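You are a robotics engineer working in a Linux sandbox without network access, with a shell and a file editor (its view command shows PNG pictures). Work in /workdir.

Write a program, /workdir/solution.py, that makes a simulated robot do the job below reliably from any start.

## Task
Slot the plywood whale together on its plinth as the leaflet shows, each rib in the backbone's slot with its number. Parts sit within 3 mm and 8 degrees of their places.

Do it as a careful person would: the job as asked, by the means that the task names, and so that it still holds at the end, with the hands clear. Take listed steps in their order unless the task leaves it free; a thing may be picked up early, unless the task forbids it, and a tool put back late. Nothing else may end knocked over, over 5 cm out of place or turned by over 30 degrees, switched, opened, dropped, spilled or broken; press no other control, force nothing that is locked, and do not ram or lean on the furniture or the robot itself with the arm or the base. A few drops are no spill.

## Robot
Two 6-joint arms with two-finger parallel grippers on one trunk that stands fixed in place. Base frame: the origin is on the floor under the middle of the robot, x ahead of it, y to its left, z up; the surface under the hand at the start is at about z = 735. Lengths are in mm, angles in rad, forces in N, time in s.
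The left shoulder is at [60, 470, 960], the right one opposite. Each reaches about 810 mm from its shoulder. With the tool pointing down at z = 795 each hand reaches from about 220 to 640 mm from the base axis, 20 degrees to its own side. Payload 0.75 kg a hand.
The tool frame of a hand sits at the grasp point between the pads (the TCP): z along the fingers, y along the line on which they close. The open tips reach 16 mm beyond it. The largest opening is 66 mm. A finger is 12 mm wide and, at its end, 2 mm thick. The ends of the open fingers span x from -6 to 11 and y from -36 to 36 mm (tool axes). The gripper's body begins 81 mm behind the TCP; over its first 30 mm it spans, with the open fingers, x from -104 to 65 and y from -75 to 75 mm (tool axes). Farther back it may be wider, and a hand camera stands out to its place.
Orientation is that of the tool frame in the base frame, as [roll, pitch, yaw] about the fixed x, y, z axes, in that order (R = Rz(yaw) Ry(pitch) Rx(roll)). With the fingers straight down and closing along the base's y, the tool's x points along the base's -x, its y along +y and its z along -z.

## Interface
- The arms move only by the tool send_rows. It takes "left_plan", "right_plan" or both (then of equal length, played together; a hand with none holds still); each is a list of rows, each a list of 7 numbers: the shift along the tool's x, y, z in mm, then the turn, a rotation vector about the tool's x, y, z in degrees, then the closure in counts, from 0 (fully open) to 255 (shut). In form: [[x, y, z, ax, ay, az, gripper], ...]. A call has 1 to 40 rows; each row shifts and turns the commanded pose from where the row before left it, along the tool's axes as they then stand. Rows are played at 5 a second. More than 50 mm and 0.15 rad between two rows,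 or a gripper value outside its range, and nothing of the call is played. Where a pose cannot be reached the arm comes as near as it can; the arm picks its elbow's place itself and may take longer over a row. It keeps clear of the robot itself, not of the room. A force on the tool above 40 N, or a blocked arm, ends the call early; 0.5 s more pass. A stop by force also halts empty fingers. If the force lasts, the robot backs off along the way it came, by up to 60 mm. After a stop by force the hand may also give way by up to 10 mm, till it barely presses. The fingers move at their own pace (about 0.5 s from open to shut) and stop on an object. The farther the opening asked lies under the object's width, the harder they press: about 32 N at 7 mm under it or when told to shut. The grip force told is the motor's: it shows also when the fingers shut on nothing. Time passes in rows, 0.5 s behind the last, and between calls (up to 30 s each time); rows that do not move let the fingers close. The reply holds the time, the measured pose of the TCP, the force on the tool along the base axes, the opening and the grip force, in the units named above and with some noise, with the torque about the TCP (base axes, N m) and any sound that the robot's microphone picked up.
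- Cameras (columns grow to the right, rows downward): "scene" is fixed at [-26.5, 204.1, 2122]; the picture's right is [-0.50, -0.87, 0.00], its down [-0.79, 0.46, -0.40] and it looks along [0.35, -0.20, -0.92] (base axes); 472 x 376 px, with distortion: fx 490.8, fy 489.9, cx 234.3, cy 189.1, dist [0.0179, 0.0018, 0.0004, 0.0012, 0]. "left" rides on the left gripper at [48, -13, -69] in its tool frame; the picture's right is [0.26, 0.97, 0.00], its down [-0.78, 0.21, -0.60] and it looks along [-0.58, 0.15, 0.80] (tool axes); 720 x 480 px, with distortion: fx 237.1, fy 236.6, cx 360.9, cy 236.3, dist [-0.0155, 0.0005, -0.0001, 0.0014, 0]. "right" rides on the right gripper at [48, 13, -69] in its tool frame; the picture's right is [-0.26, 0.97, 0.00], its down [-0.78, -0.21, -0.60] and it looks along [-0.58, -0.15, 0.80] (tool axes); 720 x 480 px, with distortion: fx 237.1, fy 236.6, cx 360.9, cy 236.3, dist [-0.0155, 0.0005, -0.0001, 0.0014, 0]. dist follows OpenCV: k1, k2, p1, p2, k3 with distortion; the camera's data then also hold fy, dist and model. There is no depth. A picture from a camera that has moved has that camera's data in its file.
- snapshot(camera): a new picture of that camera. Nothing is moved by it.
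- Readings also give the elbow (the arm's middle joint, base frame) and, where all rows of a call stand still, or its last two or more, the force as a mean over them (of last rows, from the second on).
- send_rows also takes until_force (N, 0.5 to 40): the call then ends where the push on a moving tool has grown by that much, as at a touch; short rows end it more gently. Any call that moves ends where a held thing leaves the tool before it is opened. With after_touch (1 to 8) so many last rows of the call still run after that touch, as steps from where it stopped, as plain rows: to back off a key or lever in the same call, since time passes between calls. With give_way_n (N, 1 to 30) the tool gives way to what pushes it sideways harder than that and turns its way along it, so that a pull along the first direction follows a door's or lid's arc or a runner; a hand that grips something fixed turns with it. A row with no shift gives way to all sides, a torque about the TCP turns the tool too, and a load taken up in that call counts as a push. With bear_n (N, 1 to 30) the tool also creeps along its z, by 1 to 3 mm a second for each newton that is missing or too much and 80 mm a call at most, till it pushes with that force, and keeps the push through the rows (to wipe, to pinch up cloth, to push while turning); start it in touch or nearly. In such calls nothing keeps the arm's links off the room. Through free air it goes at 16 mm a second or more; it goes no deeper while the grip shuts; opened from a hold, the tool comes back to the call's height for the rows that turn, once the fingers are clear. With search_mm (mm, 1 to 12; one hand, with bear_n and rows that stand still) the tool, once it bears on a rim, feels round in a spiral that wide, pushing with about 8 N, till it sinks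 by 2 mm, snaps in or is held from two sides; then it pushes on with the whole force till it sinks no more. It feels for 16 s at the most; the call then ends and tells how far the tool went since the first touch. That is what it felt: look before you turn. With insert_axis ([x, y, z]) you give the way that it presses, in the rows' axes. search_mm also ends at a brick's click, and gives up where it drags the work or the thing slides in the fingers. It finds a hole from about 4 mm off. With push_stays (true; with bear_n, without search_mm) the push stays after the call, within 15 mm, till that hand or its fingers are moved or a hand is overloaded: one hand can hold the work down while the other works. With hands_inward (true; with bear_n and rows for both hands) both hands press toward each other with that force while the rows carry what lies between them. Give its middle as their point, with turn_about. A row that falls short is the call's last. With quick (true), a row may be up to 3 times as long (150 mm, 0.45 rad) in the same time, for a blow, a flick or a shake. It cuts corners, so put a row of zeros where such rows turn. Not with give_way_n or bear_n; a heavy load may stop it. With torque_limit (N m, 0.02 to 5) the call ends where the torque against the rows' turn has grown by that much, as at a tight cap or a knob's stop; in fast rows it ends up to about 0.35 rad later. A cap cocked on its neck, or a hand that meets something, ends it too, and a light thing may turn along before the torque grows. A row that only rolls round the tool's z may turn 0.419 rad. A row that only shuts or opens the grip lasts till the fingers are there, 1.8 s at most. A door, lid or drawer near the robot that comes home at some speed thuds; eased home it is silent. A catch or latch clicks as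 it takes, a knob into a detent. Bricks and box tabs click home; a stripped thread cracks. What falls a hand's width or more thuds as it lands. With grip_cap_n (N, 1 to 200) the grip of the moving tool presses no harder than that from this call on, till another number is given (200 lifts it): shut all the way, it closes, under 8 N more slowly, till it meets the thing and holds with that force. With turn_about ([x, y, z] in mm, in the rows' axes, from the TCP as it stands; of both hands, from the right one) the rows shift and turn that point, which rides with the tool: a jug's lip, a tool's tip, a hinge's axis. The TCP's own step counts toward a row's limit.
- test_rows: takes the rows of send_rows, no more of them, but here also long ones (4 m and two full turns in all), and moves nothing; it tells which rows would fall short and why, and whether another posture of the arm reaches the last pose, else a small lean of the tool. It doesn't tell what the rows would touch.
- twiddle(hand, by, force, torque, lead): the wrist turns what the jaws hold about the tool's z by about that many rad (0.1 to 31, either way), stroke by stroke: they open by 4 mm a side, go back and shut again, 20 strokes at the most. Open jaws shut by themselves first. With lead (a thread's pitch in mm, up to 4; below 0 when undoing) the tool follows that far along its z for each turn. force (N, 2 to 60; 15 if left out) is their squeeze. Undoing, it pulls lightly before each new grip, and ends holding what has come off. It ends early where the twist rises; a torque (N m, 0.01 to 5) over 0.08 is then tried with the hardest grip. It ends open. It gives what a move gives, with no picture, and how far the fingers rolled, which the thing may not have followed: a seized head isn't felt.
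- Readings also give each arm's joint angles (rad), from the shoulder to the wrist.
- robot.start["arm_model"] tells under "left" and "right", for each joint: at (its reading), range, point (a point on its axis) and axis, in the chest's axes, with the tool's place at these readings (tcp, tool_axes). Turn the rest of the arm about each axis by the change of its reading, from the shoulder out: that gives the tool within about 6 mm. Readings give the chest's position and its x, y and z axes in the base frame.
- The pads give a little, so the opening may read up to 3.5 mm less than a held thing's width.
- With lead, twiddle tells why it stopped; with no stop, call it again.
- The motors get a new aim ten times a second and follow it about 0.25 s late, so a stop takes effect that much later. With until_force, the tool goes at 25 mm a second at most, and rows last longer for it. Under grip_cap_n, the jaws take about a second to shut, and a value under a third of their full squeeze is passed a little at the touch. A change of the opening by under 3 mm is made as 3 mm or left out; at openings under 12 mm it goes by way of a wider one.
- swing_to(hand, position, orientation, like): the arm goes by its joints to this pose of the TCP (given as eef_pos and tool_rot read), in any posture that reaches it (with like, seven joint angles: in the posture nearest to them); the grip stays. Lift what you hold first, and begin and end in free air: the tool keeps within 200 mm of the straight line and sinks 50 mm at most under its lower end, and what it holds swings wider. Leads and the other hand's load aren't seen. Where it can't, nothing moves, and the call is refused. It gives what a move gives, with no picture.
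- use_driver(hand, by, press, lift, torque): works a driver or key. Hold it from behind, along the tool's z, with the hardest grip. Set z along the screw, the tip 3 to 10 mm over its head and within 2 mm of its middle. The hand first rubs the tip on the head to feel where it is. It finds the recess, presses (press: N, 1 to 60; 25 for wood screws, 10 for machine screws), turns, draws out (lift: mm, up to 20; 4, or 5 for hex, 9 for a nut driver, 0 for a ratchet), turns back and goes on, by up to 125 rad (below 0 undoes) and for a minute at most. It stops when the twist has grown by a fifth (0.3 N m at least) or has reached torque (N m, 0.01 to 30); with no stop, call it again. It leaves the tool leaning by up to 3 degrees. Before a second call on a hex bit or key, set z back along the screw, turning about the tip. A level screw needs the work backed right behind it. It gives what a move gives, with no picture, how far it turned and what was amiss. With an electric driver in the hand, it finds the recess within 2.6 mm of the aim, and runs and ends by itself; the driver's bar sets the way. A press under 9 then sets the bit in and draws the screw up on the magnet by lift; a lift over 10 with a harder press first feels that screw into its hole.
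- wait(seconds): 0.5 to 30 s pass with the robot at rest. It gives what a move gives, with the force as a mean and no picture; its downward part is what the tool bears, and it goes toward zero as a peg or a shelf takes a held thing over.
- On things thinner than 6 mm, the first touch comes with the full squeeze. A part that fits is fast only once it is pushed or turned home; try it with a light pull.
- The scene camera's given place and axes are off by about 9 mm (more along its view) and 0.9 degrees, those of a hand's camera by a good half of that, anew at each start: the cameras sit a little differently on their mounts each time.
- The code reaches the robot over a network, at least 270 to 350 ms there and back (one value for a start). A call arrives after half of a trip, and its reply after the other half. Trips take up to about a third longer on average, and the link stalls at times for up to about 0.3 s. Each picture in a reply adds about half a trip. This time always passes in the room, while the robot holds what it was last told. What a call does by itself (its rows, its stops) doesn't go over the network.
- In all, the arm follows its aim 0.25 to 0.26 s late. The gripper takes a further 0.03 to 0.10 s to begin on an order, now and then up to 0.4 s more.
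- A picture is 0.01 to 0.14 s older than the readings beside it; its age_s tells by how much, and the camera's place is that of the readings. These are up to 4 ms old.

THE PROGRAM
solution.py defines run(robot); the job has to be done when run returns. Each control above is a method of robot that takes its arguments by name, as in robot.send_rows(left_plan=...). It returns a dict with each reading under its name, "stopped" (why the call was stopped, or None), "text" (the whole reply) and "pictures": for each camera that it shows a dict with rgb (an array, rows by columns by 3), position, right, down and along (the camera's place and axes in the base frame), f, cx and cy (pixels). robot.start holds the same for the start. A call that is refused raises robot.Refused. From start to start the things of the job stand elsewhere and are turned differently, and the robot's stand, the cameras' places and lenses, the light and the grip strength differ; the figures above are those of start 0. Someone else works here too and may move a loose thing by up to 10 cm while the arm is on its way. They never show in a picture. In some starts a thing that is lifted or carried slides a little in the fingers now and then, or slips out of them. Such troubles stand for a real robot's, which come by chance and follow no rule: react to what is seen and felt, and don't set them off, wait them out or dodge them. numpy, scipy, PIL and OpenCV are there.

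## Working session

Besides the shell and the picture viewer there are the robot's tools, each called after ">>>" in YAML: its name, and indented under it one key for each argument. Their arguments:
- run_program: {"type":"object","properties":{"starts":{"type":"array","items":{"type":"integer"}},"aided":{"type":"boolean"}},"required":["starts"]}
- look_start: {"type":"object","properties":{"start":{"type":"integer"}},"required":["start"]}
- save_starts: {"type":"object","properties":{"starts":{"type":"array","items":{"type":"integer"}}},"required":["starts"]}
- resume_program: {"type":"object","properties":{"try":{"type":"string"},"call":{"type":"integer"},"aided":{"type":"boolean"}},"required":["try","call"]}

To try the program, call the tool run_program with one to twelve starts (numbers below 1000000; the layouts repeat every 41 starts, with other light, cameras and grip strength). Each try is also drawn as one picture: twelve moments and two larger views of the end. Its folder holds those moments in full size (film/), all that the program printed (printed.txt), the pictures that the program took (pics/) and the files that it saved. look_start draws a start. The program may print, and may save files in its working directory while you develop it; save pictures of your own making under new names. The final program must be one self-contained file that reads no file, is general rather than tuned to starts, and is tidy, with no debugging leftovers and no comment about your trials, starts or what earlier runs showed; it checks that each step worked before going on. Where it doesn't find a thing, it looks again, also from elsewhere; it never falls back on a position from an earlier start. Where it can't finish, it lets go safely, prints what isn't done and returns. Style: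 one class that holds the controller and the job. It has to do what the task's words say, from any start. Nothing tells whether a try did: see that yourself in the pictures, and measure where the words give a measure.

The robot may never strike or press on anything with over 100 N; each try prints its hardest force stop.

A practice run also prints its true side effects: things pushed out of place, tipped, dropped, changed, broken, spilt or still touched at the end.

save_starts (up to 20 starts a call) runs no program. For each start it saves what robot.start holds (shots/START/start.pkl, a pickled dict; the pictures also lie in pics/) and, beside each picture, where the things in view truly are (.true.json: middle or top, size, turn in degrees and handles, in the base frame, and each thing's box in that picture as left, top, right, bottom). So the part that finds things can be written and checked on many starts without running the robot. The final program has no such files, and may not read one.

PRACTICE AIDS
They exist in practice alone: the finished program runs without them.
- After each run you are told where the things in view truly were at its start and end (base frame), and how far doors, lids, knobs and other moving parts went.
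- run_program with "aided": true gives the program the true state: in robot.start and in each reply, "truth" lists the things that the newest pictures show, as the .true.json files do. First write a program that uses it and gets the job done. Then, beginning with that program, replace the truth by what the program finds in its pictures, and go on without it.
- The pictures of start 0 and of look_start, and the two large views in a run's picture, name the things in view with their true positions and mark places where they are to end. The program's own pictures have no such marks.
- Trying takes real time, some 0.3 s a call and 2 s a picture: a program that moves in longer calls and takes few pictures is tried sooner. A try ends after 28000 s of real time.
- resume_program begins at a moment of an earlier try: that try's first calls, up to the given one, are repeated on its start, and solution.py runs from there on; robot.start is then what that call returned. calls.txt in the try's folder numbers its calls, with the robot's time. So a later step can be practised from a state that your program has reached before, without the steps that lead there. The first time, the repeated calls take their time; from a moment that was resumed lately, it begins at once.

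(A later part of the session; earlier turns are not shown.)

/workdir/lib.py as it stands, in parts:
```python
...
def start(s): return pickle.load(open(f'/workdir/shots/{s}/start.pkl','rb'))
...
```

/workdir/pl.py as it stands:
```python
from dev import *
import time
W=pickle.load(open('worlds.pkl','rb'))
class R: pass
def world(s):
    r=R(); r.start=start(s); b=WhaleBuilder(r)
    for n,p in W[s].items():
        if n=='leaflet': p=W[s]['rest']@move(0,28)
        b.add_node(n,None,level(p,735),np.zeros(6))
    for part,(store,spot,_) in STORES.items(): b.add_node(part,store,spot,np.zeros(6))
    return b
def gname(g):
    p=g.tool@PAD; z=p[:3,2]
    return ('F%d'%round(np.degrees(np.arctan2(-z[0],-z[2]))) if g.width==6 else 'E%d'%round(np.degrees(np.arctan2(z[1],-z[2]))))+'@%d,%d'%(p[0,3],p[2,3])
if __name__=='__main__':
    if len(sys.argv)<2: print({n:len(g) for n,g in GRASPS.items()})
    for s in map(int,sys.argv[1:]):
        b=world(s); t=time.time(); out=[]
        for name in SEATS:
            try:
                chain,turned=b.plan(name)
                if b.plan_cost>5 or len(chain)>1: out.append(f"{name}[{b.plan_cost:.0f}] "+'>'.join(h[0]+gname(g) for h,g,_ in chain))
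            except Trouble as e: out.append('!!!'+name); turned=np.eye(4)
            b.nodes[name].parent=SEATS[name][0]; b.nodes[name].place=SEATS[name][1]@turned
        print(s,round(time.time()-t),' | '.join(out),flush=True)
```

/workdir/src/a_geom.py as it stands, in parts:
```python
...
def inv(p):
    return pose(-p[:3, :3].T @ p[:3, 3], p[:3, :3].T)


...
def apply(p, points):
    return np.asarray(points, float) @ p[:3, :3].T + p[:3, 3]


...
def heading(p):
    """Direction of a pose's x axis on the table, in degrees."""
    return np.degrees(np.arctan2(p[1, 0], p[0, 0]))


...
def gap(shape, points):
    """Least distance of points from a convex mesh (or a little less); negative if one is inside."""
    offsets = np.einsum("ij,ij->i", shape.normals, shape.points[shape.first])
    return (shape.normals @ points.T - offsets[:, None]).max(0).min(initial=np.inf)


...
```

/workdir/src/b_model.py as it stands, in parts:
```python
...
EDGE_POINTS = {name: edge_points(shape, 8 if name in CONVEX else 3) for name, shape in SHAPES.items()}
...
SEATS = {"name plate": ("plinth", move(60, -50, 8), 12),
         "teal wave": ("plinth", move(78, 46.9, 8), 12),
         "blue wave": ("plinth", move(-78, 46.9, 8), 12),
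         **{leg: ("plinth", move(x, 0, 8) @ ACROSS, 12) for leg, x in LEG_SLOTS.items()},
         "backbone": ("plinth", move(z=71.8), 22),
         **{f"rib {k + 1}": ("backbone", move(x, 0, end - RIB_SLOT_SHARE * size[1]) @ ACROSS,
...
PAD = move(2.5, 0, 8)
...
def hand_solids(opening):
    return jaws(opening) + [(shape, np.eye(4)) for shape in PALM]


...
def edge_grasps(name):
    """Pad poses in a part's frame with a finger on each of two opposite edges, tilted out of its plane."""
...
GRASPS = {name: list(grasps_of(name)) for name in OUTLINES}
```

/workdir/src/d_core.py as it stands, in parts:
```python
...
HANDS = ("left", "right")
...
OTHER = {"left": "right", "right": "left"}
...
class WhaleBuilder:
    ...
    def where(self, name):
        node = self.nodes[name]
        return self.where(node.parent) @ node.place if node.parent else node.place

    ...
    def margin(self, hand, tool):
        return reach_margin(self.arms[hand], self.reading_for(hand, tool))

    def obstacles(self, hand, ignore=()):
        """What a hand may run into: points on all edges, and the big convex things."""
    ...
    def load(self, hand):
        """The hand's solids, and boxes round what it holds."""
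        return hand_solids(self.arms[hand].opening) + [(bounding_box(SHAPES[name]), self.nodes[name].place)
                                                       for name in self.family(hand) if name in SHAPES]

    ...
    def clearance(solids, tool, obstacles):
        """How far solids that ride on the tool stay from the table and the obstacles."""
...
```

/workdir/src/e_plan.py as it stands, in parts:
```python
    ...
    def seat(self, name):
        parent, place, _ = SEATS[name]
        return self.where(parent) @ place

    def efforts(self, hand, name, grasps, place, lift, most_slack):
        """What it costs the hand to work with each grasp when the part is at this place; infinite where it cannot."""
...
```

```bash
cd /workdir && cat old/e_job1.py; cat ex_d.py; ls runs; cat dev.py
```

```text
    def lag(self, hand):
        arm = self.arms[hand]
        return joints_for(arm, arm.reading) - joints_for(arm, arm.command)

    def come_in(self, hand, tool, way):
        """Backs off and comes to a pose along `way`, so that every joint's friction lags it as it did before."""
        arm = self.arms[hand]
        goal = joints_for(arm, self.reading_for(hand, tool))
        off = joints_for(arm, self.reading_for(hand, move(*(-12 * way)) @ tool)) - goal
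        off = np.copysign(np.maximum(abs(off) * 1.5, JOINT_SLACK), off)
        self.play(hand, [tool_at(arm, goal - arm.lag_up + off)])
        arm.lag_up = self.lag(hand)
        self.play(hand, [tool_at(arm, goal - arm.lag_down + off * share) for share in (0.6, 0.3, 0.1, 0)], still=2)
        arm.lag_down = self.lag(hand)

    def slide(self, hand, tools, lag, **options):
        """Goes straight through true tool poses, allowing for the given lag."""
        return self.play(hand, [self.command_for(hand, tool, lag) for tool in tools], **options)

    # ------------------------------------------------------------ the job

    def station(self, name):
        parent = self.nodes[name].parent
        return self.station(parent) if parent else name

    def look(self, hand, *stations):
        wanted = [name for station in (*stations, hand) for name in self.family(station) if name in SHAPES]
        for name in wanted:
            if self.nodes[name].parent:
                self.loosen(name, spread(0.05, 0.05))
        return self.register(self.picture(hand), wanted)

    def survey(self):
        """Finds the plinth, the racks and the rest of the kit from above."""
        for hand in HANDS:
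            self.calibrate_fingers(hand)
            self.park(hand)
        view = self.picture("scene")
        flat = spread((1, 1, 0), (0, 0, 1))
        for name, guess, span, angle in (("plinth", None, 220, 25), ("rest", (20, 135), 100, 20),
                                         ("block", (70, -140), 150, 40), ("leaflet", (0, 210), 140, 25),
                                         ("left rack", (-370, 50), 170, 40), ("right rack", (380, 50), 170, 40)):
            place = self.where("plinth") @ move(*guess) if guess else move(460, 20, TABLE_TOP) @ turn("z", -90)
            self.add_node(name, None, place, flat * spread(span, angle))
            for part, (store, spot, _) in STORES.items():
                if store == name:
                    self.add_node(part, name, spot, self.play_of(part))
            score, place = self.search(view, name, span, np.arange(-angle, angle + 1, 5))
            self.observe(name, view.eye, place, spread(4, 2))
            say('found', name, round(score, 2), deg(place))
        for hand in HANDS:
            side = SIDE[hand]
            for k, (yaw, pitch) in enumerate(((-30, 20), (-60, 15), (-90, 30), (0, 30))):
                self.view_from(hand, apply(self.where("plinth"), (-side * 70, 0, 20)), 170 if k == 0 else 130, side * yaw, pitch)
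                self.look(hand, "plinth")
            rack = hand + " rack"
            self.view_from(hand, apply(self.where(rack), (0, 0, 30)), 170, 0, 5)
            self.look(hand, rack)
            self.park(hand)

    def view_from(self, hand, target, distance, yaw, pitch):
        tools = [facing(target, distance, yaw, pitch + more) for more in (0, 10, -10, 20, -20, 30)]
        self.travel(hand, next((tool for tool in tools if self.margin(hand, tool) > 0), tools[0]), 66)

    def park(self, hand):
        self.travel(hand, facing((300, SIDE[hand] * 560, 1000), 0))

    @staticmethod
    def play_of(name):
        if name == "fluke":
            return spread((1, 0.3, 1), (0.5, 2, 0.5))
        if name == "backbone":
            return spread((1, 0.2, 0.3), (0.7, 0.15, 0.15))
        return spread((0.3, 0.15, 0.2), (0.7, 0.4, 0.25))

    def seat(self, name):
        parent, place, _ = SEATS[name]
        return self.where(parent) @ place

    def effort(self, hand, tool, opening, lift, obstacles):
        """A cost for working at this tool pose, or None where the arm or the room does not allow it."""
        reach = min(self.margin(hand, move(z=z) @ tool) for z in (0, lift))
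        if reach < 0:
            return None
        room = min(self.clearance(hand_solids(opening), move(z=z) @ tool, obstacles) for z in (0, 12))
        return None if room < 2 else 6 / (reach + 3) + 6 / room

    def options(self, hand, name, place, margin, lift):
        """The costs of a part's grasps when it is at this place."""
        obstacles = self.obstacles(hand, [name])
        costs = [self.effort(hand, place @ grasp.tool, grasp.width + margin, lift, obstacles) for grasp in GRASPS[name]]
        return np.array([np.inf if cost is None else cost for cost in costs])

    def plan(self, name):
        grasps, here, seat = GRASPS[name], self.where(name), self.seat(name)
        turns = [np.eye(4)] if name in ("backbone", "fluke", "name plate") else [np.eye(4), turn("z", 180)]
        base = np.array([grasp.cost for grasp in grasps])
        plans = []
        for hand in HANDS:
            taking = self.options(hand, name, here, 16, 35)
            for turned in turns:
                total = base + taking + self.options(hand, name, seat @ turned, 8, SEATS[name][2] + 20)
                plans.append((total.min(), hand, grasps[total.argmin()], turned))
        return min(plans, key=lambda plan: plan[0])

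    def miss(self, hand, tool):
        """How far the tool is off a pose: the shift at its pads (base axes) and the turn (degrees)."""
        now = self.where(hand)
        return (now @ PAD)[:3, 3] - (tool @ PAD)[:3, 3], np.degrees(rotvec(now @ inv(tool)))

    def take(self, hand, name, grasp, askew=0):
        arm, station, down = self.arms[hand], self.station(name), np.array([0, 0, -1.0])
        def goal():
            return self.where(name) @ grasp.tool @ PAD @ turn("x", askew) @ inv(PAD)
        self.travel(hand, raised(arm, goal(), 70), grasp.width + 22)
        self.look(hand, station)
        self.come_in(hand, move(z=30) @ goal(), down)
        self.look(hand, station)
        for _ in range(3):
            self.come_in(hand, move(z=8) @ goal(), down)
            self.slide(hand, [goal()], arm.lag_down, pace=4, still=2)
            self.look(hand, station)
            shift, turned = self.miss(hand, goal())
            say('   take miss', shift, turned)
            if np.linalg.norm(shift) < 1.2:
                break
        self.play(hand, [], 0, still=3)
        off = untwist(inv(self.where(hand) @ PAD) @ self.where(name) @ grasp.tool @ PAD) * (1, 0, 1, 0, 1, 0)
        place = PAD @ twist(off) @ inv(grasp.tool @ PAD)
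        self.attach(name, hand, place, spread((1, 0.25, 1), (0.6, 2, 0.5)), inv(place) @ PAD)
        self.loosen(station, spread((0.5, 0.5, 0), (0, 0, 0.2)))
        start = self.where(hand)
        self.slide(hand, [start, move(z=STORES[name][2] + 8) @ start], arm.lag_up, pace=5)
        say('   lift miss', *self.miss(hand, move(z=STORES[name][2] + 8) @ start))
        self.slide(hand, [raised(arm, start, 70)], arm.lag_up)
        self.look(hand, station)
        say('   in hand', deg(inv(PAD) @ self.nodes[name].place @ grasp.tool @ PAD))

    def set_in(self, hand, name, turned):
        arm, down, (parent, spot, depth) = self.arms[hand], np.array([0, 0, -1.0]), SEATS[name]
        def goal(height):
            return move(z=height) @ self.seat(name) @ turned @ inv(self.nodes[name].place)
        def off(height):
            return deg(inv(move(z=height) @ self.seat(name) @ turned) @ self.where(name))
        self.travel(hand, raised(arm, goal(depth), 50))
        self.look(hand, "plinth")
        self.come_in(hand, goal(depth + 15), down)
        self.look(hand, "plinth")
        for _ in range(5):
            self.come_in(hand, goal(depth + 3), down)
            self.look(hand, "plinth")
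            error = off(depth + 3); say('   hover miss', error)
            if abs(error[:2]).max() < 0.6:
                break
        for height in (depth - 5, depth / 2 - 3, -4):
            self.slide(hand, [goal(height)], arm.lag_down, pace=3, still=2)
            say('   down', height, off(0))
        self.loosen(name, spread((0.7, 0.1, 0.7), (0.3, 1, 0.3)), inv(self.nodes[name].place) @ PAD)
        self.loosen("plinth", spread((0.5, 0.5, 0), (0, 0, 0.2)))
        self.look(hand, "plinth")
        say('   seated', off(0))
        start = self.where(hand)
        self.slide(hand, [start], (arm.lag_down + arm.lag_up) / 2)
        self.play(hand, [], arm.opening + 12, still=3)
        self.attach(name, parent, spot @ turned, self.play_of(name) * 2)
        self.slide(hand, [start, move(z=25) @ start], arm.lag_up, pace=6)
        self.slide(hand, [raised(arm, start, 70)], arm.lag_up, opening=40)
        self.look(hand, "plinth")
        say('   placed', deg(inv(spot @ turned) @ self.nodes[name].place))

def run(robot):
    b = Dev(robot); out = []
    rng = np.random.default_rng(1); focus = move(0, 0, 60)
    for hand, tool in (('left', facing((372, 110, 900), 0, -80)), ('left', facing((600, 400, 900), 0, 0, 15)), ('right', facing((400, -100, 900), 0, 0))):
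        arm = b.arms[hand]; b.park(OTHER[hand])
        for k in range(8):
            t = move(*rng.uniform(-15, 15, 2)) @ tool; g = t @ focus
            def err(h): return (b.where(hand) @ focus)[:3, 3] - (move(z=h) @ g)[:3, 3]
            b.travel(hand, move(z=60) @ t)
            ok = b.advance(hand, focus, move(z=20) @ g, -UP, 14); e20 = err(20)
            ok2 = b.advance(hand, focus, move(z=5) @ g, -UP, 6); e5 = err(5)
            n = b.enter(hand, focus, g, joints=(3, 4) if k % 2 else (0, 2)); e0 = err(0)
            l = (adjoint(inv(focus)) @ b.nodes[hand].basis[:, 13])[:3]; l = (b.where(hand) @ focus)[:3, :3] @ l; cross = e0 - l * e0[2] / l[2]
            es = []
            for h in range(-5, -26, -5):
                b.advance(hand, focus, move(z=h) @ g, -UP, 9, False); es.append(err(h))
            up = []
            for h in range(-19, 2, 5):
                b.advance(hand, focus, move(z=h) @ g, UP, 9, False); up.append(err(h))
            say('RES', hand, k % 2, ok, ok2, 'n', n, 'e20', e20, 'e5', e5, 'cross', cross[:2], round(e0[2], 1), 'in', np.sqrt(np.mean(np.square(es), 0)), np.max(np.abs(es), 0), 'up', np.max(np.abs(up), 0), 'fr', 1000 * arm.friction)
            out.append(np.r_[k % 2, n, e20, e5, cross[:2], e0[2], np.sqrt(np.mean(np.square(es), 0)), np.sqrt(np.mean(np.square(up), 0))])
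    out = np.array(out)
    for v in (0, 1): print('rms', np.sqrt((out[out[:, 0] == v] ** 2).mean(0)))
002_start1
003_start0
005_start0
006_start0
006_start14
006_start8
007_start0
008_start2
009_start2
009_start6
010_start8
011_start3
011_start8
012_start3
013_start0
013_start2
013_start8
014_start2
014_start8
015_start2
015_start8
016_start8
017_start8
import sys
from lib import *
exec(''.join(open(f).read() for f in sorted(glob.glob('/workdir/src/[a-w]_*.py'))))
np.set_printoptions(precision=2,suppress=True,linewidth=170)
_o=open('/workdir/old/dev1.py').read(); exec(_o[_o.index('def V('):_o.index('def calib_mount')].replace("getattr(s,'support',np.ones(len(P)))","getattr(s,'support',getattr(s,'hit',np.ones(len(P))))")); exec(_o[_o.index('def shape_ba'):])
def rundir(run): return glob.glob(f'/workdir/runs/{run:03d}_*' if isinstance(run,int) else f'/workdir/runs/{run}')[0]
def LV(run,n):
    v=Record(**pickle.load(open(f'{rundir(run)}/view_{n:03d}.pkl','rb'))); v.rgb=cv2.imdecode(v.rgb,1).astype('f4'); v.palette=PALETTE; v.cam=v.where[v.eye]; return v
def show(v,gamma=.8,flip=True):
    im=(255*(v.rgb/255)**gamma).astype('u1'); im=np.ascontiguousarray(im[::-1,::-1] if flip and 'scene' not in v.eye else im); cv2.putText(im,str(v.n),(6,22),0,.7,(0,255,0),2); return im
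def deg(p): t = untwist(p); return np.r_[t[:3], np.degrees(t[3:])]
def fitpart(v,name,place,shape=None,sig=spread(6,3),extra=(),reaches=(30,12,6,3,3)):
    """6-dof fit of one mesh; place: model->camera"""
    shape=shape or SHAPES[name]; c=move(*shape.points.mean(0)); gain=adjoint(c)*sig; state=np.zeros(6)
    for r in reaches:
        s=refine(v,[(shape,place)]+list(extra),[0],{0:gain},state,r); place=place@twist(gain@(s.state-state)); state=s.state
    return place,s
```

View /workdir/start0/pics/000_scene.png

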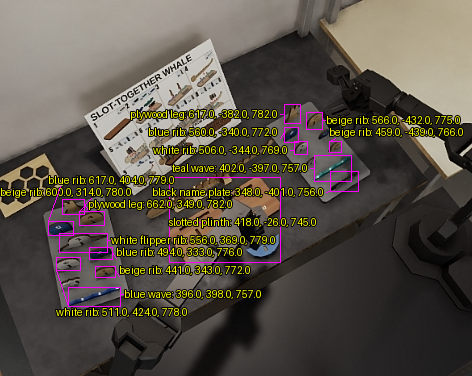

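```bash
cd /workdir && export OMP_NUM_THREADS=1 && cat > t.py <<'E'
from pl import *
for s in range(20):
    print(s, ' '.join(f"{n}:({p[0,3]:.0f},{p[1,3]:.0f},{heading(p):.0f})" for n,p in W[s].items() if n!='leaflet'), np.round(start(s)['chest position']))
b=world(0); a=b.arms['left']; print(a.upper,a.fore,a.hand,a.shoulder,a.limits,a.crook)
for s in (3,4,12,17,0,5):
    b=world(s)
    for name in SEATS:
        if name=='backbone': break
        b.nodes[name].parent=SEATS[name][0]; b.nodes[name].place=SEATS[name][1]
    g=GRASPS['backbone']
    for h in HANDS:
        c=b.efforts(h,'backbone',g,b.where('backbone'),25,16); d=b.efforts(h,'backbone',g,b.seat('backbone'),30,7)
        print(s,h,'pick',[gname(x) for x,v in zip(g,c) if v<np.inf][:14],'\n      seat',[gname(x) for x,v in zip(g,d) if v<np.inf][:14])
E
python t.py
```

```text
0 plinth:(418,-26,-85) rest:(546,-66,-87) block:(279,-79,-95) left rack:(529,372,-100) right rack:(482,-391,-86) [  0.   0. 960.]
1 plinth:(493,50,-95) rest:(663,31,-90) block:(261,22,-95) left rack:(470,418,-82) right rack:(483,-325,-82) [  0.  -0. 960.]
2 plinth:(452,-46,-92) rest:(567,-60,-92) block:(289,-145,-115) left rack:(428,368,-105) right rack:(452,-414,-77) [  0.  -0. 960.]
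3 plinth:(485,-2,-99) rest:(629,-29,-90) block:(328,-78,-78) left rack:(527,321,-90) right rack:(577,-401,-117) [ -0.   0. 960.]
4 plinth:(532,50,-87) rest:(679,56,-87) block:(411,-22,-82) left rack:(567,438,-86) right rack:(536,-283,-92) [ -0.   0. 960.]
5 plinth:(494,61,-84) rest:(623,-14,-91) block:(344,-11,-70) left rack:(532,401,-80) right rack:(575,-346,-84) [  0.   0. 960.]
6 plinth:(441,7,-94) rest:(585,90,-90) block:(305,116,-80) left rack:(467,351,-103) right rack:(434,-364,-90) [  0.   0. 960.]
7 plinth:(520,147,-88) rest:(656,56,-84) block:(394,73,-83) left rack:(607,482,-86) right rack:(579,-272,-97) [  0.  -0. 960.]
8 plinth:(378,19,-84) rest:(509,66,-89) block:(223,-62,-86) left rack:(408,432,-89) right rack:(419,-327,-84) [ -0.   0. 960.]
9 plinth:(495,65,-85) rest:(635,79,-85) block:(368,-53,-92) left rack:(538,470,-73) right rack:(476,-307,-96) [  0.   0. 960.]
10 plinth:(475,-34,-83) rest:(652,26,-88) block:(348,-127,-64) left rack:(511,413,-78) right rack:(539,-340,-93) [ -0.   0. 960.]
11 plinth:(482,63,-92) rest:(603,61,-90) block:(201,-47,-111) left rack:(516,427,-93) right rack:(549,-352,-86) [ -0.  -0. 960.]
12 plinth:(517,62,-94) rest:(683,95,-90) block:(395,7,-86) left rack:(625,482,-91) right rack:(578,-299,-84) [ -0.  -0. 960.]
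13 plinth:(433,-107,-94) rest:(590,-78,-93) block:(306,-125,-101) left rack:(539,271,-90) right rack:(436,-404,-89) [ -0.  -0. 960.]
14 plinth:(411,38,-93) rest:(598,54,-85) block:(283,89,-92) left rack:(484,421,-88) right rack:(440,-351,-116) [  0.   0. 960.]
15 plinth:(432,69,-100) rest:(571,79,-95) block:(292,-74,-88) left rack:(426,485,-75) right rack:(540,-276,-98) [  0.   0. 960.]
16 plinth:(465,66,-91) rest:(607,37,-88) block:(324,-22,-72) left rack:(574,426,-77) right rack:(463,-333,-91) [  0.  -0. 960.]
17 plinth:(532,113,-94) rest:(680,71,-93) block:(370,1,-88) left rack:(546,449,-86) right rack:(595,-285,-79) [ -0.   0. 960.]
18 plinth:(440,20,-84) rest:(578,-8,-89) block:(302,-166,-106) left rack:(466,348,-89) right rack:(482,-385,-106) [ -0.   0. 960.]
19 plinth:(442,-16,-88) rest:(571,-58,-96) block:(280,-153,-84) left rack:(547,322,-77) right rack:(509,-422,-103) [  0.   0. 960.]
305.840039890136 300.0041833041666 199.8304531346512 [ 60.1 470.1 959.9] [[-3.05  3.05]
 [-1.82  1.22]
 [ 0.03  3.11]
 [-3.05  3.05]
 [-1.83  2.2 ]
 [-3.05  3.05]] 0.19593424840393237
3 left pick [] 
      seat ['F-15@-68,24', 'F-15@-68,24', 'F-15@-69,27', 'F-15@-69,27', 'F-15@-44,24', 'F-15@-44,24', 'F-15@-45,27', 'F-15@-45,27', 'F-30@-44,14', 'F-30@-45,17', 'F0@-112,25', 'F0@-112,25', 'F0@-112,28', 'F0@-112,28']
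3 right pick [] 
      seat ['F30@-60,14', 'F30@-58,17', 'F30@-58,17', 'F30@-36,14', 'F30@-36,14', 'F30@-34,17', 'F30@-34,17']
4 left pick [] 
      seat ['F0@-64,25', 'F0@-64,25', 'F0@-64,28', 'F0@-64,28', 'F-15@-68,24', 'F-15@-68,24', 'F-15@-69,27', 'F-15@-69,27', 'F-15@-44,24', 'F-15@-44,24', 'F-15@-45,27', 'F-15@-45,27', 'F-30@-44,14', 'F-30@-45,17']
4 right pick [] 
      seat []
12 left pick [] 
      seat ['F0@-64,25', 'F0@-64,25', 'F0@-64,28', 'F0@-64,28', 'F-15@-68,24', 'F-15@-68,24', 'F-15@-69,27', 'F-15@-69,27', 'F0@-40,25', 'F0@-40,25', 'F0@-40,28', 'F0@-40,28', 'F-15@-44,24', 'F-15@-44,24']
12 right pick [] 
      seat []
17 left pick [] 
      seat ['F0@-64,25', 'F0@-64,25', 'F0@-64,28', 'F0@-64,28', 'F-15@-68,24', 'F-15@-68,24', 'F-15@-69,27', 'F-15@-69,27', 'F15@-59,24', 'F15@-59,24', 'F15@-58,27', 'F15@-58,27', 'F0@-40,25', 'F0@-40,25']
17 right pick [] 
      seat []
0 left pick ['F-15@-140,24', 'F-15@-140,24', 'F-15@-141,27', 'F-15@-141,27', 'F-30@-157,45', 'F-30@-157,45', 'F-30@-159,48', 'F-30@-159,48', 'F-45@-178,50', 'F-45@-178,50', 'F-45@-180,52', 'F-45@-180,52', 'F-60@-199,44', 'F-60@-199,44'] 
      seat ['F0@-64,25', 'F0@-64,25', 'F0@-64,28', 'F0@-64,28', 'F-15@-68,24', 'F-15@-68,24', 'F-15@-69,27', 'F-15@-69,27', 'F0@-40,25', 'F0@-40,25', 'F0@-40,28', 'F0@-40,28', 'F-15@-44,24', 'F-15@-44,24']
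0 right pick [] 
      seat ['F15@-59,24', 'F15@-59,24', 'F15@-58,27', 'F15@-58,27', 'F30@-60,14', 'F30@-60,14', 'F30@-58,17', 'F30@-58,17', 'F15@-35,24', 'F15@-35,24', 'F15@-34,27', 'F15@-34,27', 'F30@-36,14', 'F30@-36,14']
5 left pick ['F-45@-180,52', 'F-45@-180,52', 'F-30@-210,51', 'F-30@-210,51', 'F-30@-212,54', 'F-30@-212,54', 'F-45@-216,46', 'F-45@-219,49'] 
      seat ['F0@-64,25', 'F0@-64,25', 'F0@-64,28', 'F0@-64,28', 'F-15@-68,24', 'F-15@-68,24', 'F-15@-69,27', 'F-15@-69,27', 'F15@-59,24', 'F15@-58,27', 'F0@-40,25', 'F0@-40,25', 'F0@-40,28', 'F0@-40,28']
5 right pick [] 
      seat []
```

```bash
cd /workdir && export OMP_NUM_THREADS=1 && for r in 011_start3 011_start8 012_start3; do echo "== $r"; ls runs/$r | head -8; tail -n 25 runs/$r/printed.txt | cut -c1-220; done; cat ex_b.py | head -60; python - <<'E'
import json
d=json.load(open('/workdir/shots/4/pics/000_scene.true.json'))
for t in d['things']: print({k:v for k,v in t.items() if k!='box'})
E
```

```text
== 011_start3
R.pkl
calls.txt
film
film.png
log.txt
pics
printed.txt
solution.py
== 011_start8
R.pkl
calls.txt
film
film.png
log.txt
pics
printed.txt
solution.py
== 012_start3
calls.txt
film
film.png
log.txt
pics
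printed.txt
solution.py
view_000.pkl

def run(robot):
    b = Dev(robot); b.survey(); last = None
    for name in SEATS:
        cost, hand, grasp, turned = b.plan(name); say('PLAN', name, hand, round(cost, 2), grasp.tag, heading(turned))
        if not np.isfinite(cost): continue
        o = OTHER[hand]; s = SIDE[hand]
        b.take(hand, name, grasp)
        if name not in ('backbone', 'hind leg', 'teal wave'):
            try:
                b.travel(hand, facing((400, s * 70, 1010), 0, 0, 0, 0) if name != 'fluke' else facing((400, s * 70, 1010), 0, 90, 50))
                c = apply(b.where(name), SHAPES[name].points.mean(0))
                for yaw, pitch in ((s * 90, 70), (s * 65, 70)):
                    b.travel(o, facing(c, 85 if name != 'fluke' else 120, yaw, pitch), 66); b.picture(o, name)
            except Trouble as e: say('TROUBLE', e)
            b.park(o)
        b.set_in(hand, name, turned)
        b.park(hand)
{'name': 'slotted plinth', 'centre': [532.0, 50.0, 745.0], 'size': [330.0, 126.0, 20.0], 'yaw': -87.0, 'tilt': 0, 'foot_top_z': [735.0, 755.0]}
{'name': 'plywood leg', 'centre': [702.0, 447.0, 782.0], 'size': [56.0, 6.0, 86.0], 'yaw': -86.0, 'tilt': 0, 'foot_top_z': [739.0, 825.0]}
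{'name': 'plywood leg', 'centre': [671.0, -290.0, 782.0], 'size': [56.0, 6.0, 86.0], 'yaw': -93.0, 'tilt': 0, 'foot_top_z': [739.0, 825.0]}
{'name': 'blue wave', 'centre': [432.0, 428.0, 757.0], 'size': [140.0, 6.0, 36.0], 'yaw': -86.0, 'tilt': 0, 'foot_top_z': [739.0, 775.0]}
{'name': 'teal wave', 'centre': [456.0, -281.0, 757.0], 'size': [140.0, 6.0, 36.0], 'yaw': -93.0, 'tilt': 0, 'foot_top_z': [739.0, 775.0]}
{'name': 'black name plate', 'centre': [402.0, -279.0, 756.0], 'size': [96.0, 6.0, 34.0], 'yaw': -93.0, 'tilt': 0, 'foot_top_z': [739.0, 773.0]}
{'name': 'beige rib', 'centre': [489.0, 386.0, 772.0], 'size': [52.0, 6.0, 67.0], 'yaw': -86.0, 'tilt': 0, 'foot_top_z': [739.0, 806.0]}
{'name': 'blue rib', 'centre': [543.0, 390.0, 776.0], 'size': [58.0, 6.0, 74.0], 'yaw': -86.0, 'tilt': 0, 'foot_top_z': [739.0, 813.0]}
{'name': 'white flipper rib', 'centre': [594.0, 439.0, 779.0], 'size': [138.0, 6.0, 80.0], 'yaw': -86.0, 'tilt': 0, 'foot_top_z': [739.0, 819.0]}
{'name': 'beige rib', 'centre': [651.0, 397.0, 780.0], 'size': [64.0, 6.0, 83.0], 'yaw': -86.0, 'tilt': 0, 'foot_top_z': [739.0, 822.0]}
{'name': 'blue rib', 'centre': [645.0, 489.0, 779.0], 'size': [62.0, 6.0, 81.0], 'yaw': -86.0, 'tilt': 0, 'foot_top_z': [739.0, 820.0]}
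{'name': 'white rib', 'centre': [537.0, 482.0, 778.0], 'size': [59.0, 6.0, 77.0], 'yaw': -86.0, 'tilt': 0, 'foot_top_z': [739.0, 816.0]}
{'name': 'beige rib', 'centre': [615.0, -334.0, 775.0], 'size': [55.0, 6.0, 73.0], 'yaw': -93.0, 'tilt': 0, 'foot_top_z': [739.0, 812.0]}
{'name': 'blue rib', 'centre': [619.0, -242.0, 772.0], 'size': [50.0, 6.0, 67.0], 'yaw': -93.0, 'tilt': 0, 'foot_top_z': [739.0, 806.0]}
{'name': 'white rib', 'centre': [565.0, -240.0, 769.0], 'size': [45.0, 6.0, 60.0], 'yaw': -93.0, 'tilt': 0, 'foot_top_z': [739.0, 799.0]}
{'name': 'beige rib', 'centre': [508.0, -329.0, 766.0], 'size': [40.0, 6.0, 54.0], 'yaw': -93.0, 'tilt': 0, 'foot_top_z': [739.0, 793.0]}
```

```bash
cd /workdir && export OMP_NUM_THREADS=1 && cat > t.py <<'E'
from pl import *
print([gname(g) for g in GRASPS['backbone'] if g.width>7])
for pad,width,slack,cost in edge_grasps('backbone'):
    if abs(pad[0,3]+52)<1:
        tool=pad@inv(PAD); print(np.round(pad[:3,2],2), min(gap(shape, apply(inv(tool @ place), EDGE_POINTS['backbone'])) for shape, place in hand_solids(width + 2)))
E
python t.py
```

```text
['E0@-52,31', 'E0@-52,31', 'E-12@-52,31', 'E-12@-52,31', 'E12@-52,30', 'E12@-52,31', 'E0@-76,31', 'E0@-76,31', 'E-12@-76,31', 'E-12@-76,31', 'E12@-76,30', 'E12@-76,31', 'E0@-28,31', 'E0@-28,31', 'E-12@-28,31', 'E-12@-28,31', 'E12@-28,30', 'E12@-28,31', 'E0@-100,31', 'E0@-100,31', 'E-12@-100,31', 'E-12@-100,31', 'E12@-100,30', 'E12@-100,31']
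[ 0.  0. -1.] 0.14427235617423229
[ 0.   -0.21 -0.98] -0.11961523267628849
[ 0.    0.21 -0.98] -0.0946647825773308
[ 0.   -0.41 -0.91] -0.38927546834861726
[ 0.    0.41 -0.91] -0.3642851709289401
[ 0.   -0.59 -0.81] -0.6529229045704925
[ 0.    0.59 -0.81] -0.628984955744091
[ 0.   -0.77 -0.64] -0.9375777502674429
[ 0.    0.77 -0.64] -0.9161840232579328
[ 0.   -0.94 -0.34] -1.2698451453422157
[ 0.    0.94 -0.34] -1.2542369688908037
```

```bash
cd /workdir && export OMP_NUM_THREADS=1 && cat > t.py <<'E'
from pl import *
for s in (4,17,7):
    b=world(s); name='teal wave'
    b.nodes['name plate'].parent='plinth'; b.nodes['name plate'].place=SEATS['name plate'][1]
    g=GRASPS[name]
    for h in HANDS:
        c=b.efforts(h,name,g,b.where(name),25,16); d=b.efforts(h,name,g,b.seat(name),20,7)
        print(s,h,'pick',sorted({gname(x) for x,v in zip(g,c) if v<np.inf}),'\n      seat',sorted({gname(x) for x,v in zip(g,d) if v<np.inf}))
        ob=b.obstacles(h,[name,OTHER[h]])
        out=[]
        for x in g:
            t=b.seat(name)@x.tool; m=b.margin(h,t)
            if m>-8: out.append(f"{gname(x)}:{m:.0f}/{b.clearance(hand_solids(13),t,ob):.0f}")
        print('     ',out)
E
python t.py
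```

```text
4 left pick [] 
      seat []
      []
4 right pick ['F-15@-1,27', 'F-15@-47,23', 'F-15@-48,27', 'F-15@0,23', 'F-15@45,28', 'F-15@46,24', 'F-30@-2,25', 'F-30@-49,25', 'F-30@44,26', 'F-30@46,23', 'F-45@-3,25', 'F-45@-48,23', 'F-45@-50,25', 'F-45@43,25', 'F-45@45,23', 'F0@-47,26', 'F0@-47,29', 'F0@0,27', 'F0@0,30', 'F0@47,26', 'F0@47,29', 'F15@-45,28', 'F15@-46,24', 'F15@0,23', 'F15@1,27', 'F15@47,23', 'F15@48,27', 'F30@-44,26', 'F30@-46,23', 'F30@2,25', 'F30@49,25', 'F45@-43,25', 'F45@-45,23', 'F45@48,23', 'F45@50,25', 'F60@49,23', 'F60@52,25'] 
      seat []
      ['F45@48,23:-7/-7', 'F45@48,23:-7/2', 'F45@50,25:-6/-7', 'F45@50,25:-6/5']
17 left pick [] 
      seat []
      ['F-30@-47,22:-7/1', 'F-30@-49,25:-7/4', 'F-30@-49,25:-6/4', 'F-45@-48,23:-2/2', 'F-45@-48,23:-2/2', 'F-45@-50,25:-1/5', 'F-45@-50,25:-1/4', 'F-60@-49,23:-6/-10', 'F-60@-49,23:-6/-24', 'F-60@-52,25:-5/-9', 'F-60@-52,25:-5/-24']
17 right pick ['F-15@-1,27', 'F-15@-47,23', 'F-15@-48,27', 'F-15@0,23', 'F-15@45,28', 'F-15@46,24', 'F-30@-2,25', 'F-30@-49,25', 'F-30@44,26', 'F-30@46,23', 'F-45@-3,25', 'F-45@-48,23', 'F-45@-50,25', 'F-45@43,25', 'F-45@45,23', 'F0@-47,26', 'F0@-47,29', 'F0@0,27', 'F0@0,30', 'F0@47,26', 'F0@47,29', 'F15@-45,28', 'F15@-46,24', 'F15@0,23', 'F15@1,27', 'F15@47,23', 'F15@48,27', 'F30@-44,26', 'F30@-46,23', 'F30@2,25', 'F30@49,25', 'F45@-43,25', 'F45@-45,23', 'F45@48,23', 'F45@50,25', 'F60@49,23', 'F60@52,25'] 
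      seat []
      ['F45@48,23:-5/2', 'F45@48,23:-6/2', 'F45@50,25:-4/4', 'F45@50,25:-4/5', 'F60@49,23:-5/-14', 'F60@49,23:-5/3', 'F60@52,25:-4/-13', 'F60@52,25:-3/5']
7 left pick [] 
      seat ['F-15@-47,23', 'F-15@-48,27', 'F-30@-2,25', 'F-30@-49,25', 'F-45@-1,23', 'F-45@-3,25', 'F-45@-48,23', 'F-45@-50,25']
      ['F-30@0,22:1/1', 'F-30@0,22:2/1', 'F-30@-2,25:2/4', 'F-30@-2,25:3/4', 'F-45@-1,23:7/2', 'F-45@-1,23:7/2', 'F-45@-3,25:8/5', 'F-45@-3,25:8/4', 'F-60@-2,23:4/-10', 'F-60@-2,23:3/-24', 'F-60@-5,25:4/-9', 'F-60@-5,25:4/-24', 'F-75@-38,32:1/-17', 'F-75@-38,32:-1/-40', 'F-75@-42,33:1/-17', 'F-75@-42,33:0/-39', 'F-15@-47,23:4/3', 'F-15@-47,23:5/2', 'F-15@-48,27:5/6', 'F-15@-48,27:6/5', 'F-30@-47,22:14/1', 'F-30@-47,22:14/1', 'F-30@-49,25:15/4', 'F-30@-49,25:15/4', 'F-45@-48,23:15/2', 'F-45@-48,23:15/2', 'F-45@-50,25:16/5', 'F-45@-50,25:16/2', 'F-60@-49,23:10/-10', 'F-60@-49,23:9/-24', 'F-60@-52,25:11/-9', 'F-60@-52,25:10/-24', 'F-75@-53,23:-0/-12', 'F-75@-53,23:-1/-48', 'F-75@-57,24:0/-12', 'F-75@-57,24:-1/-47', 'F-45@45,23:-6/2', 'F-45@43,25:-4/4', 'F-75@8,32:-6/-40', 'F-75@4,33:-6/-39']
7 right pick ['F-15@-1,27', 'F-15@-47,23', 'F-15@-48,27', 'F-15@0,23', 'F-15@45,28', 'F-15@46,24', 'F-30@-2,25', 'F-30@-49,25', 'F-30@44,26', 'F-30@46,23', 'F-45@43,25', 'F-45@45,23', 'F0@-47,26', 'F0@-47,29', 'F0@0,27', 'F0@0,30', 'F0@47,26', 'F0@47,29', 'F15@-45,28', 'F15@-46,24', 'F15@0,23', 'F15@1,27', 'F15@47,23', 'F15@48,27', 'F30@-44,26', 'F30@-46,23', 'F30@2,25', 'F30@49,25', 'F45@-43,25', 'F45@-45,23', 'F45@48,23', 'F45@50,25', 'F60@49,23', 'F60@52,25'] 
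      seat []
      []
```

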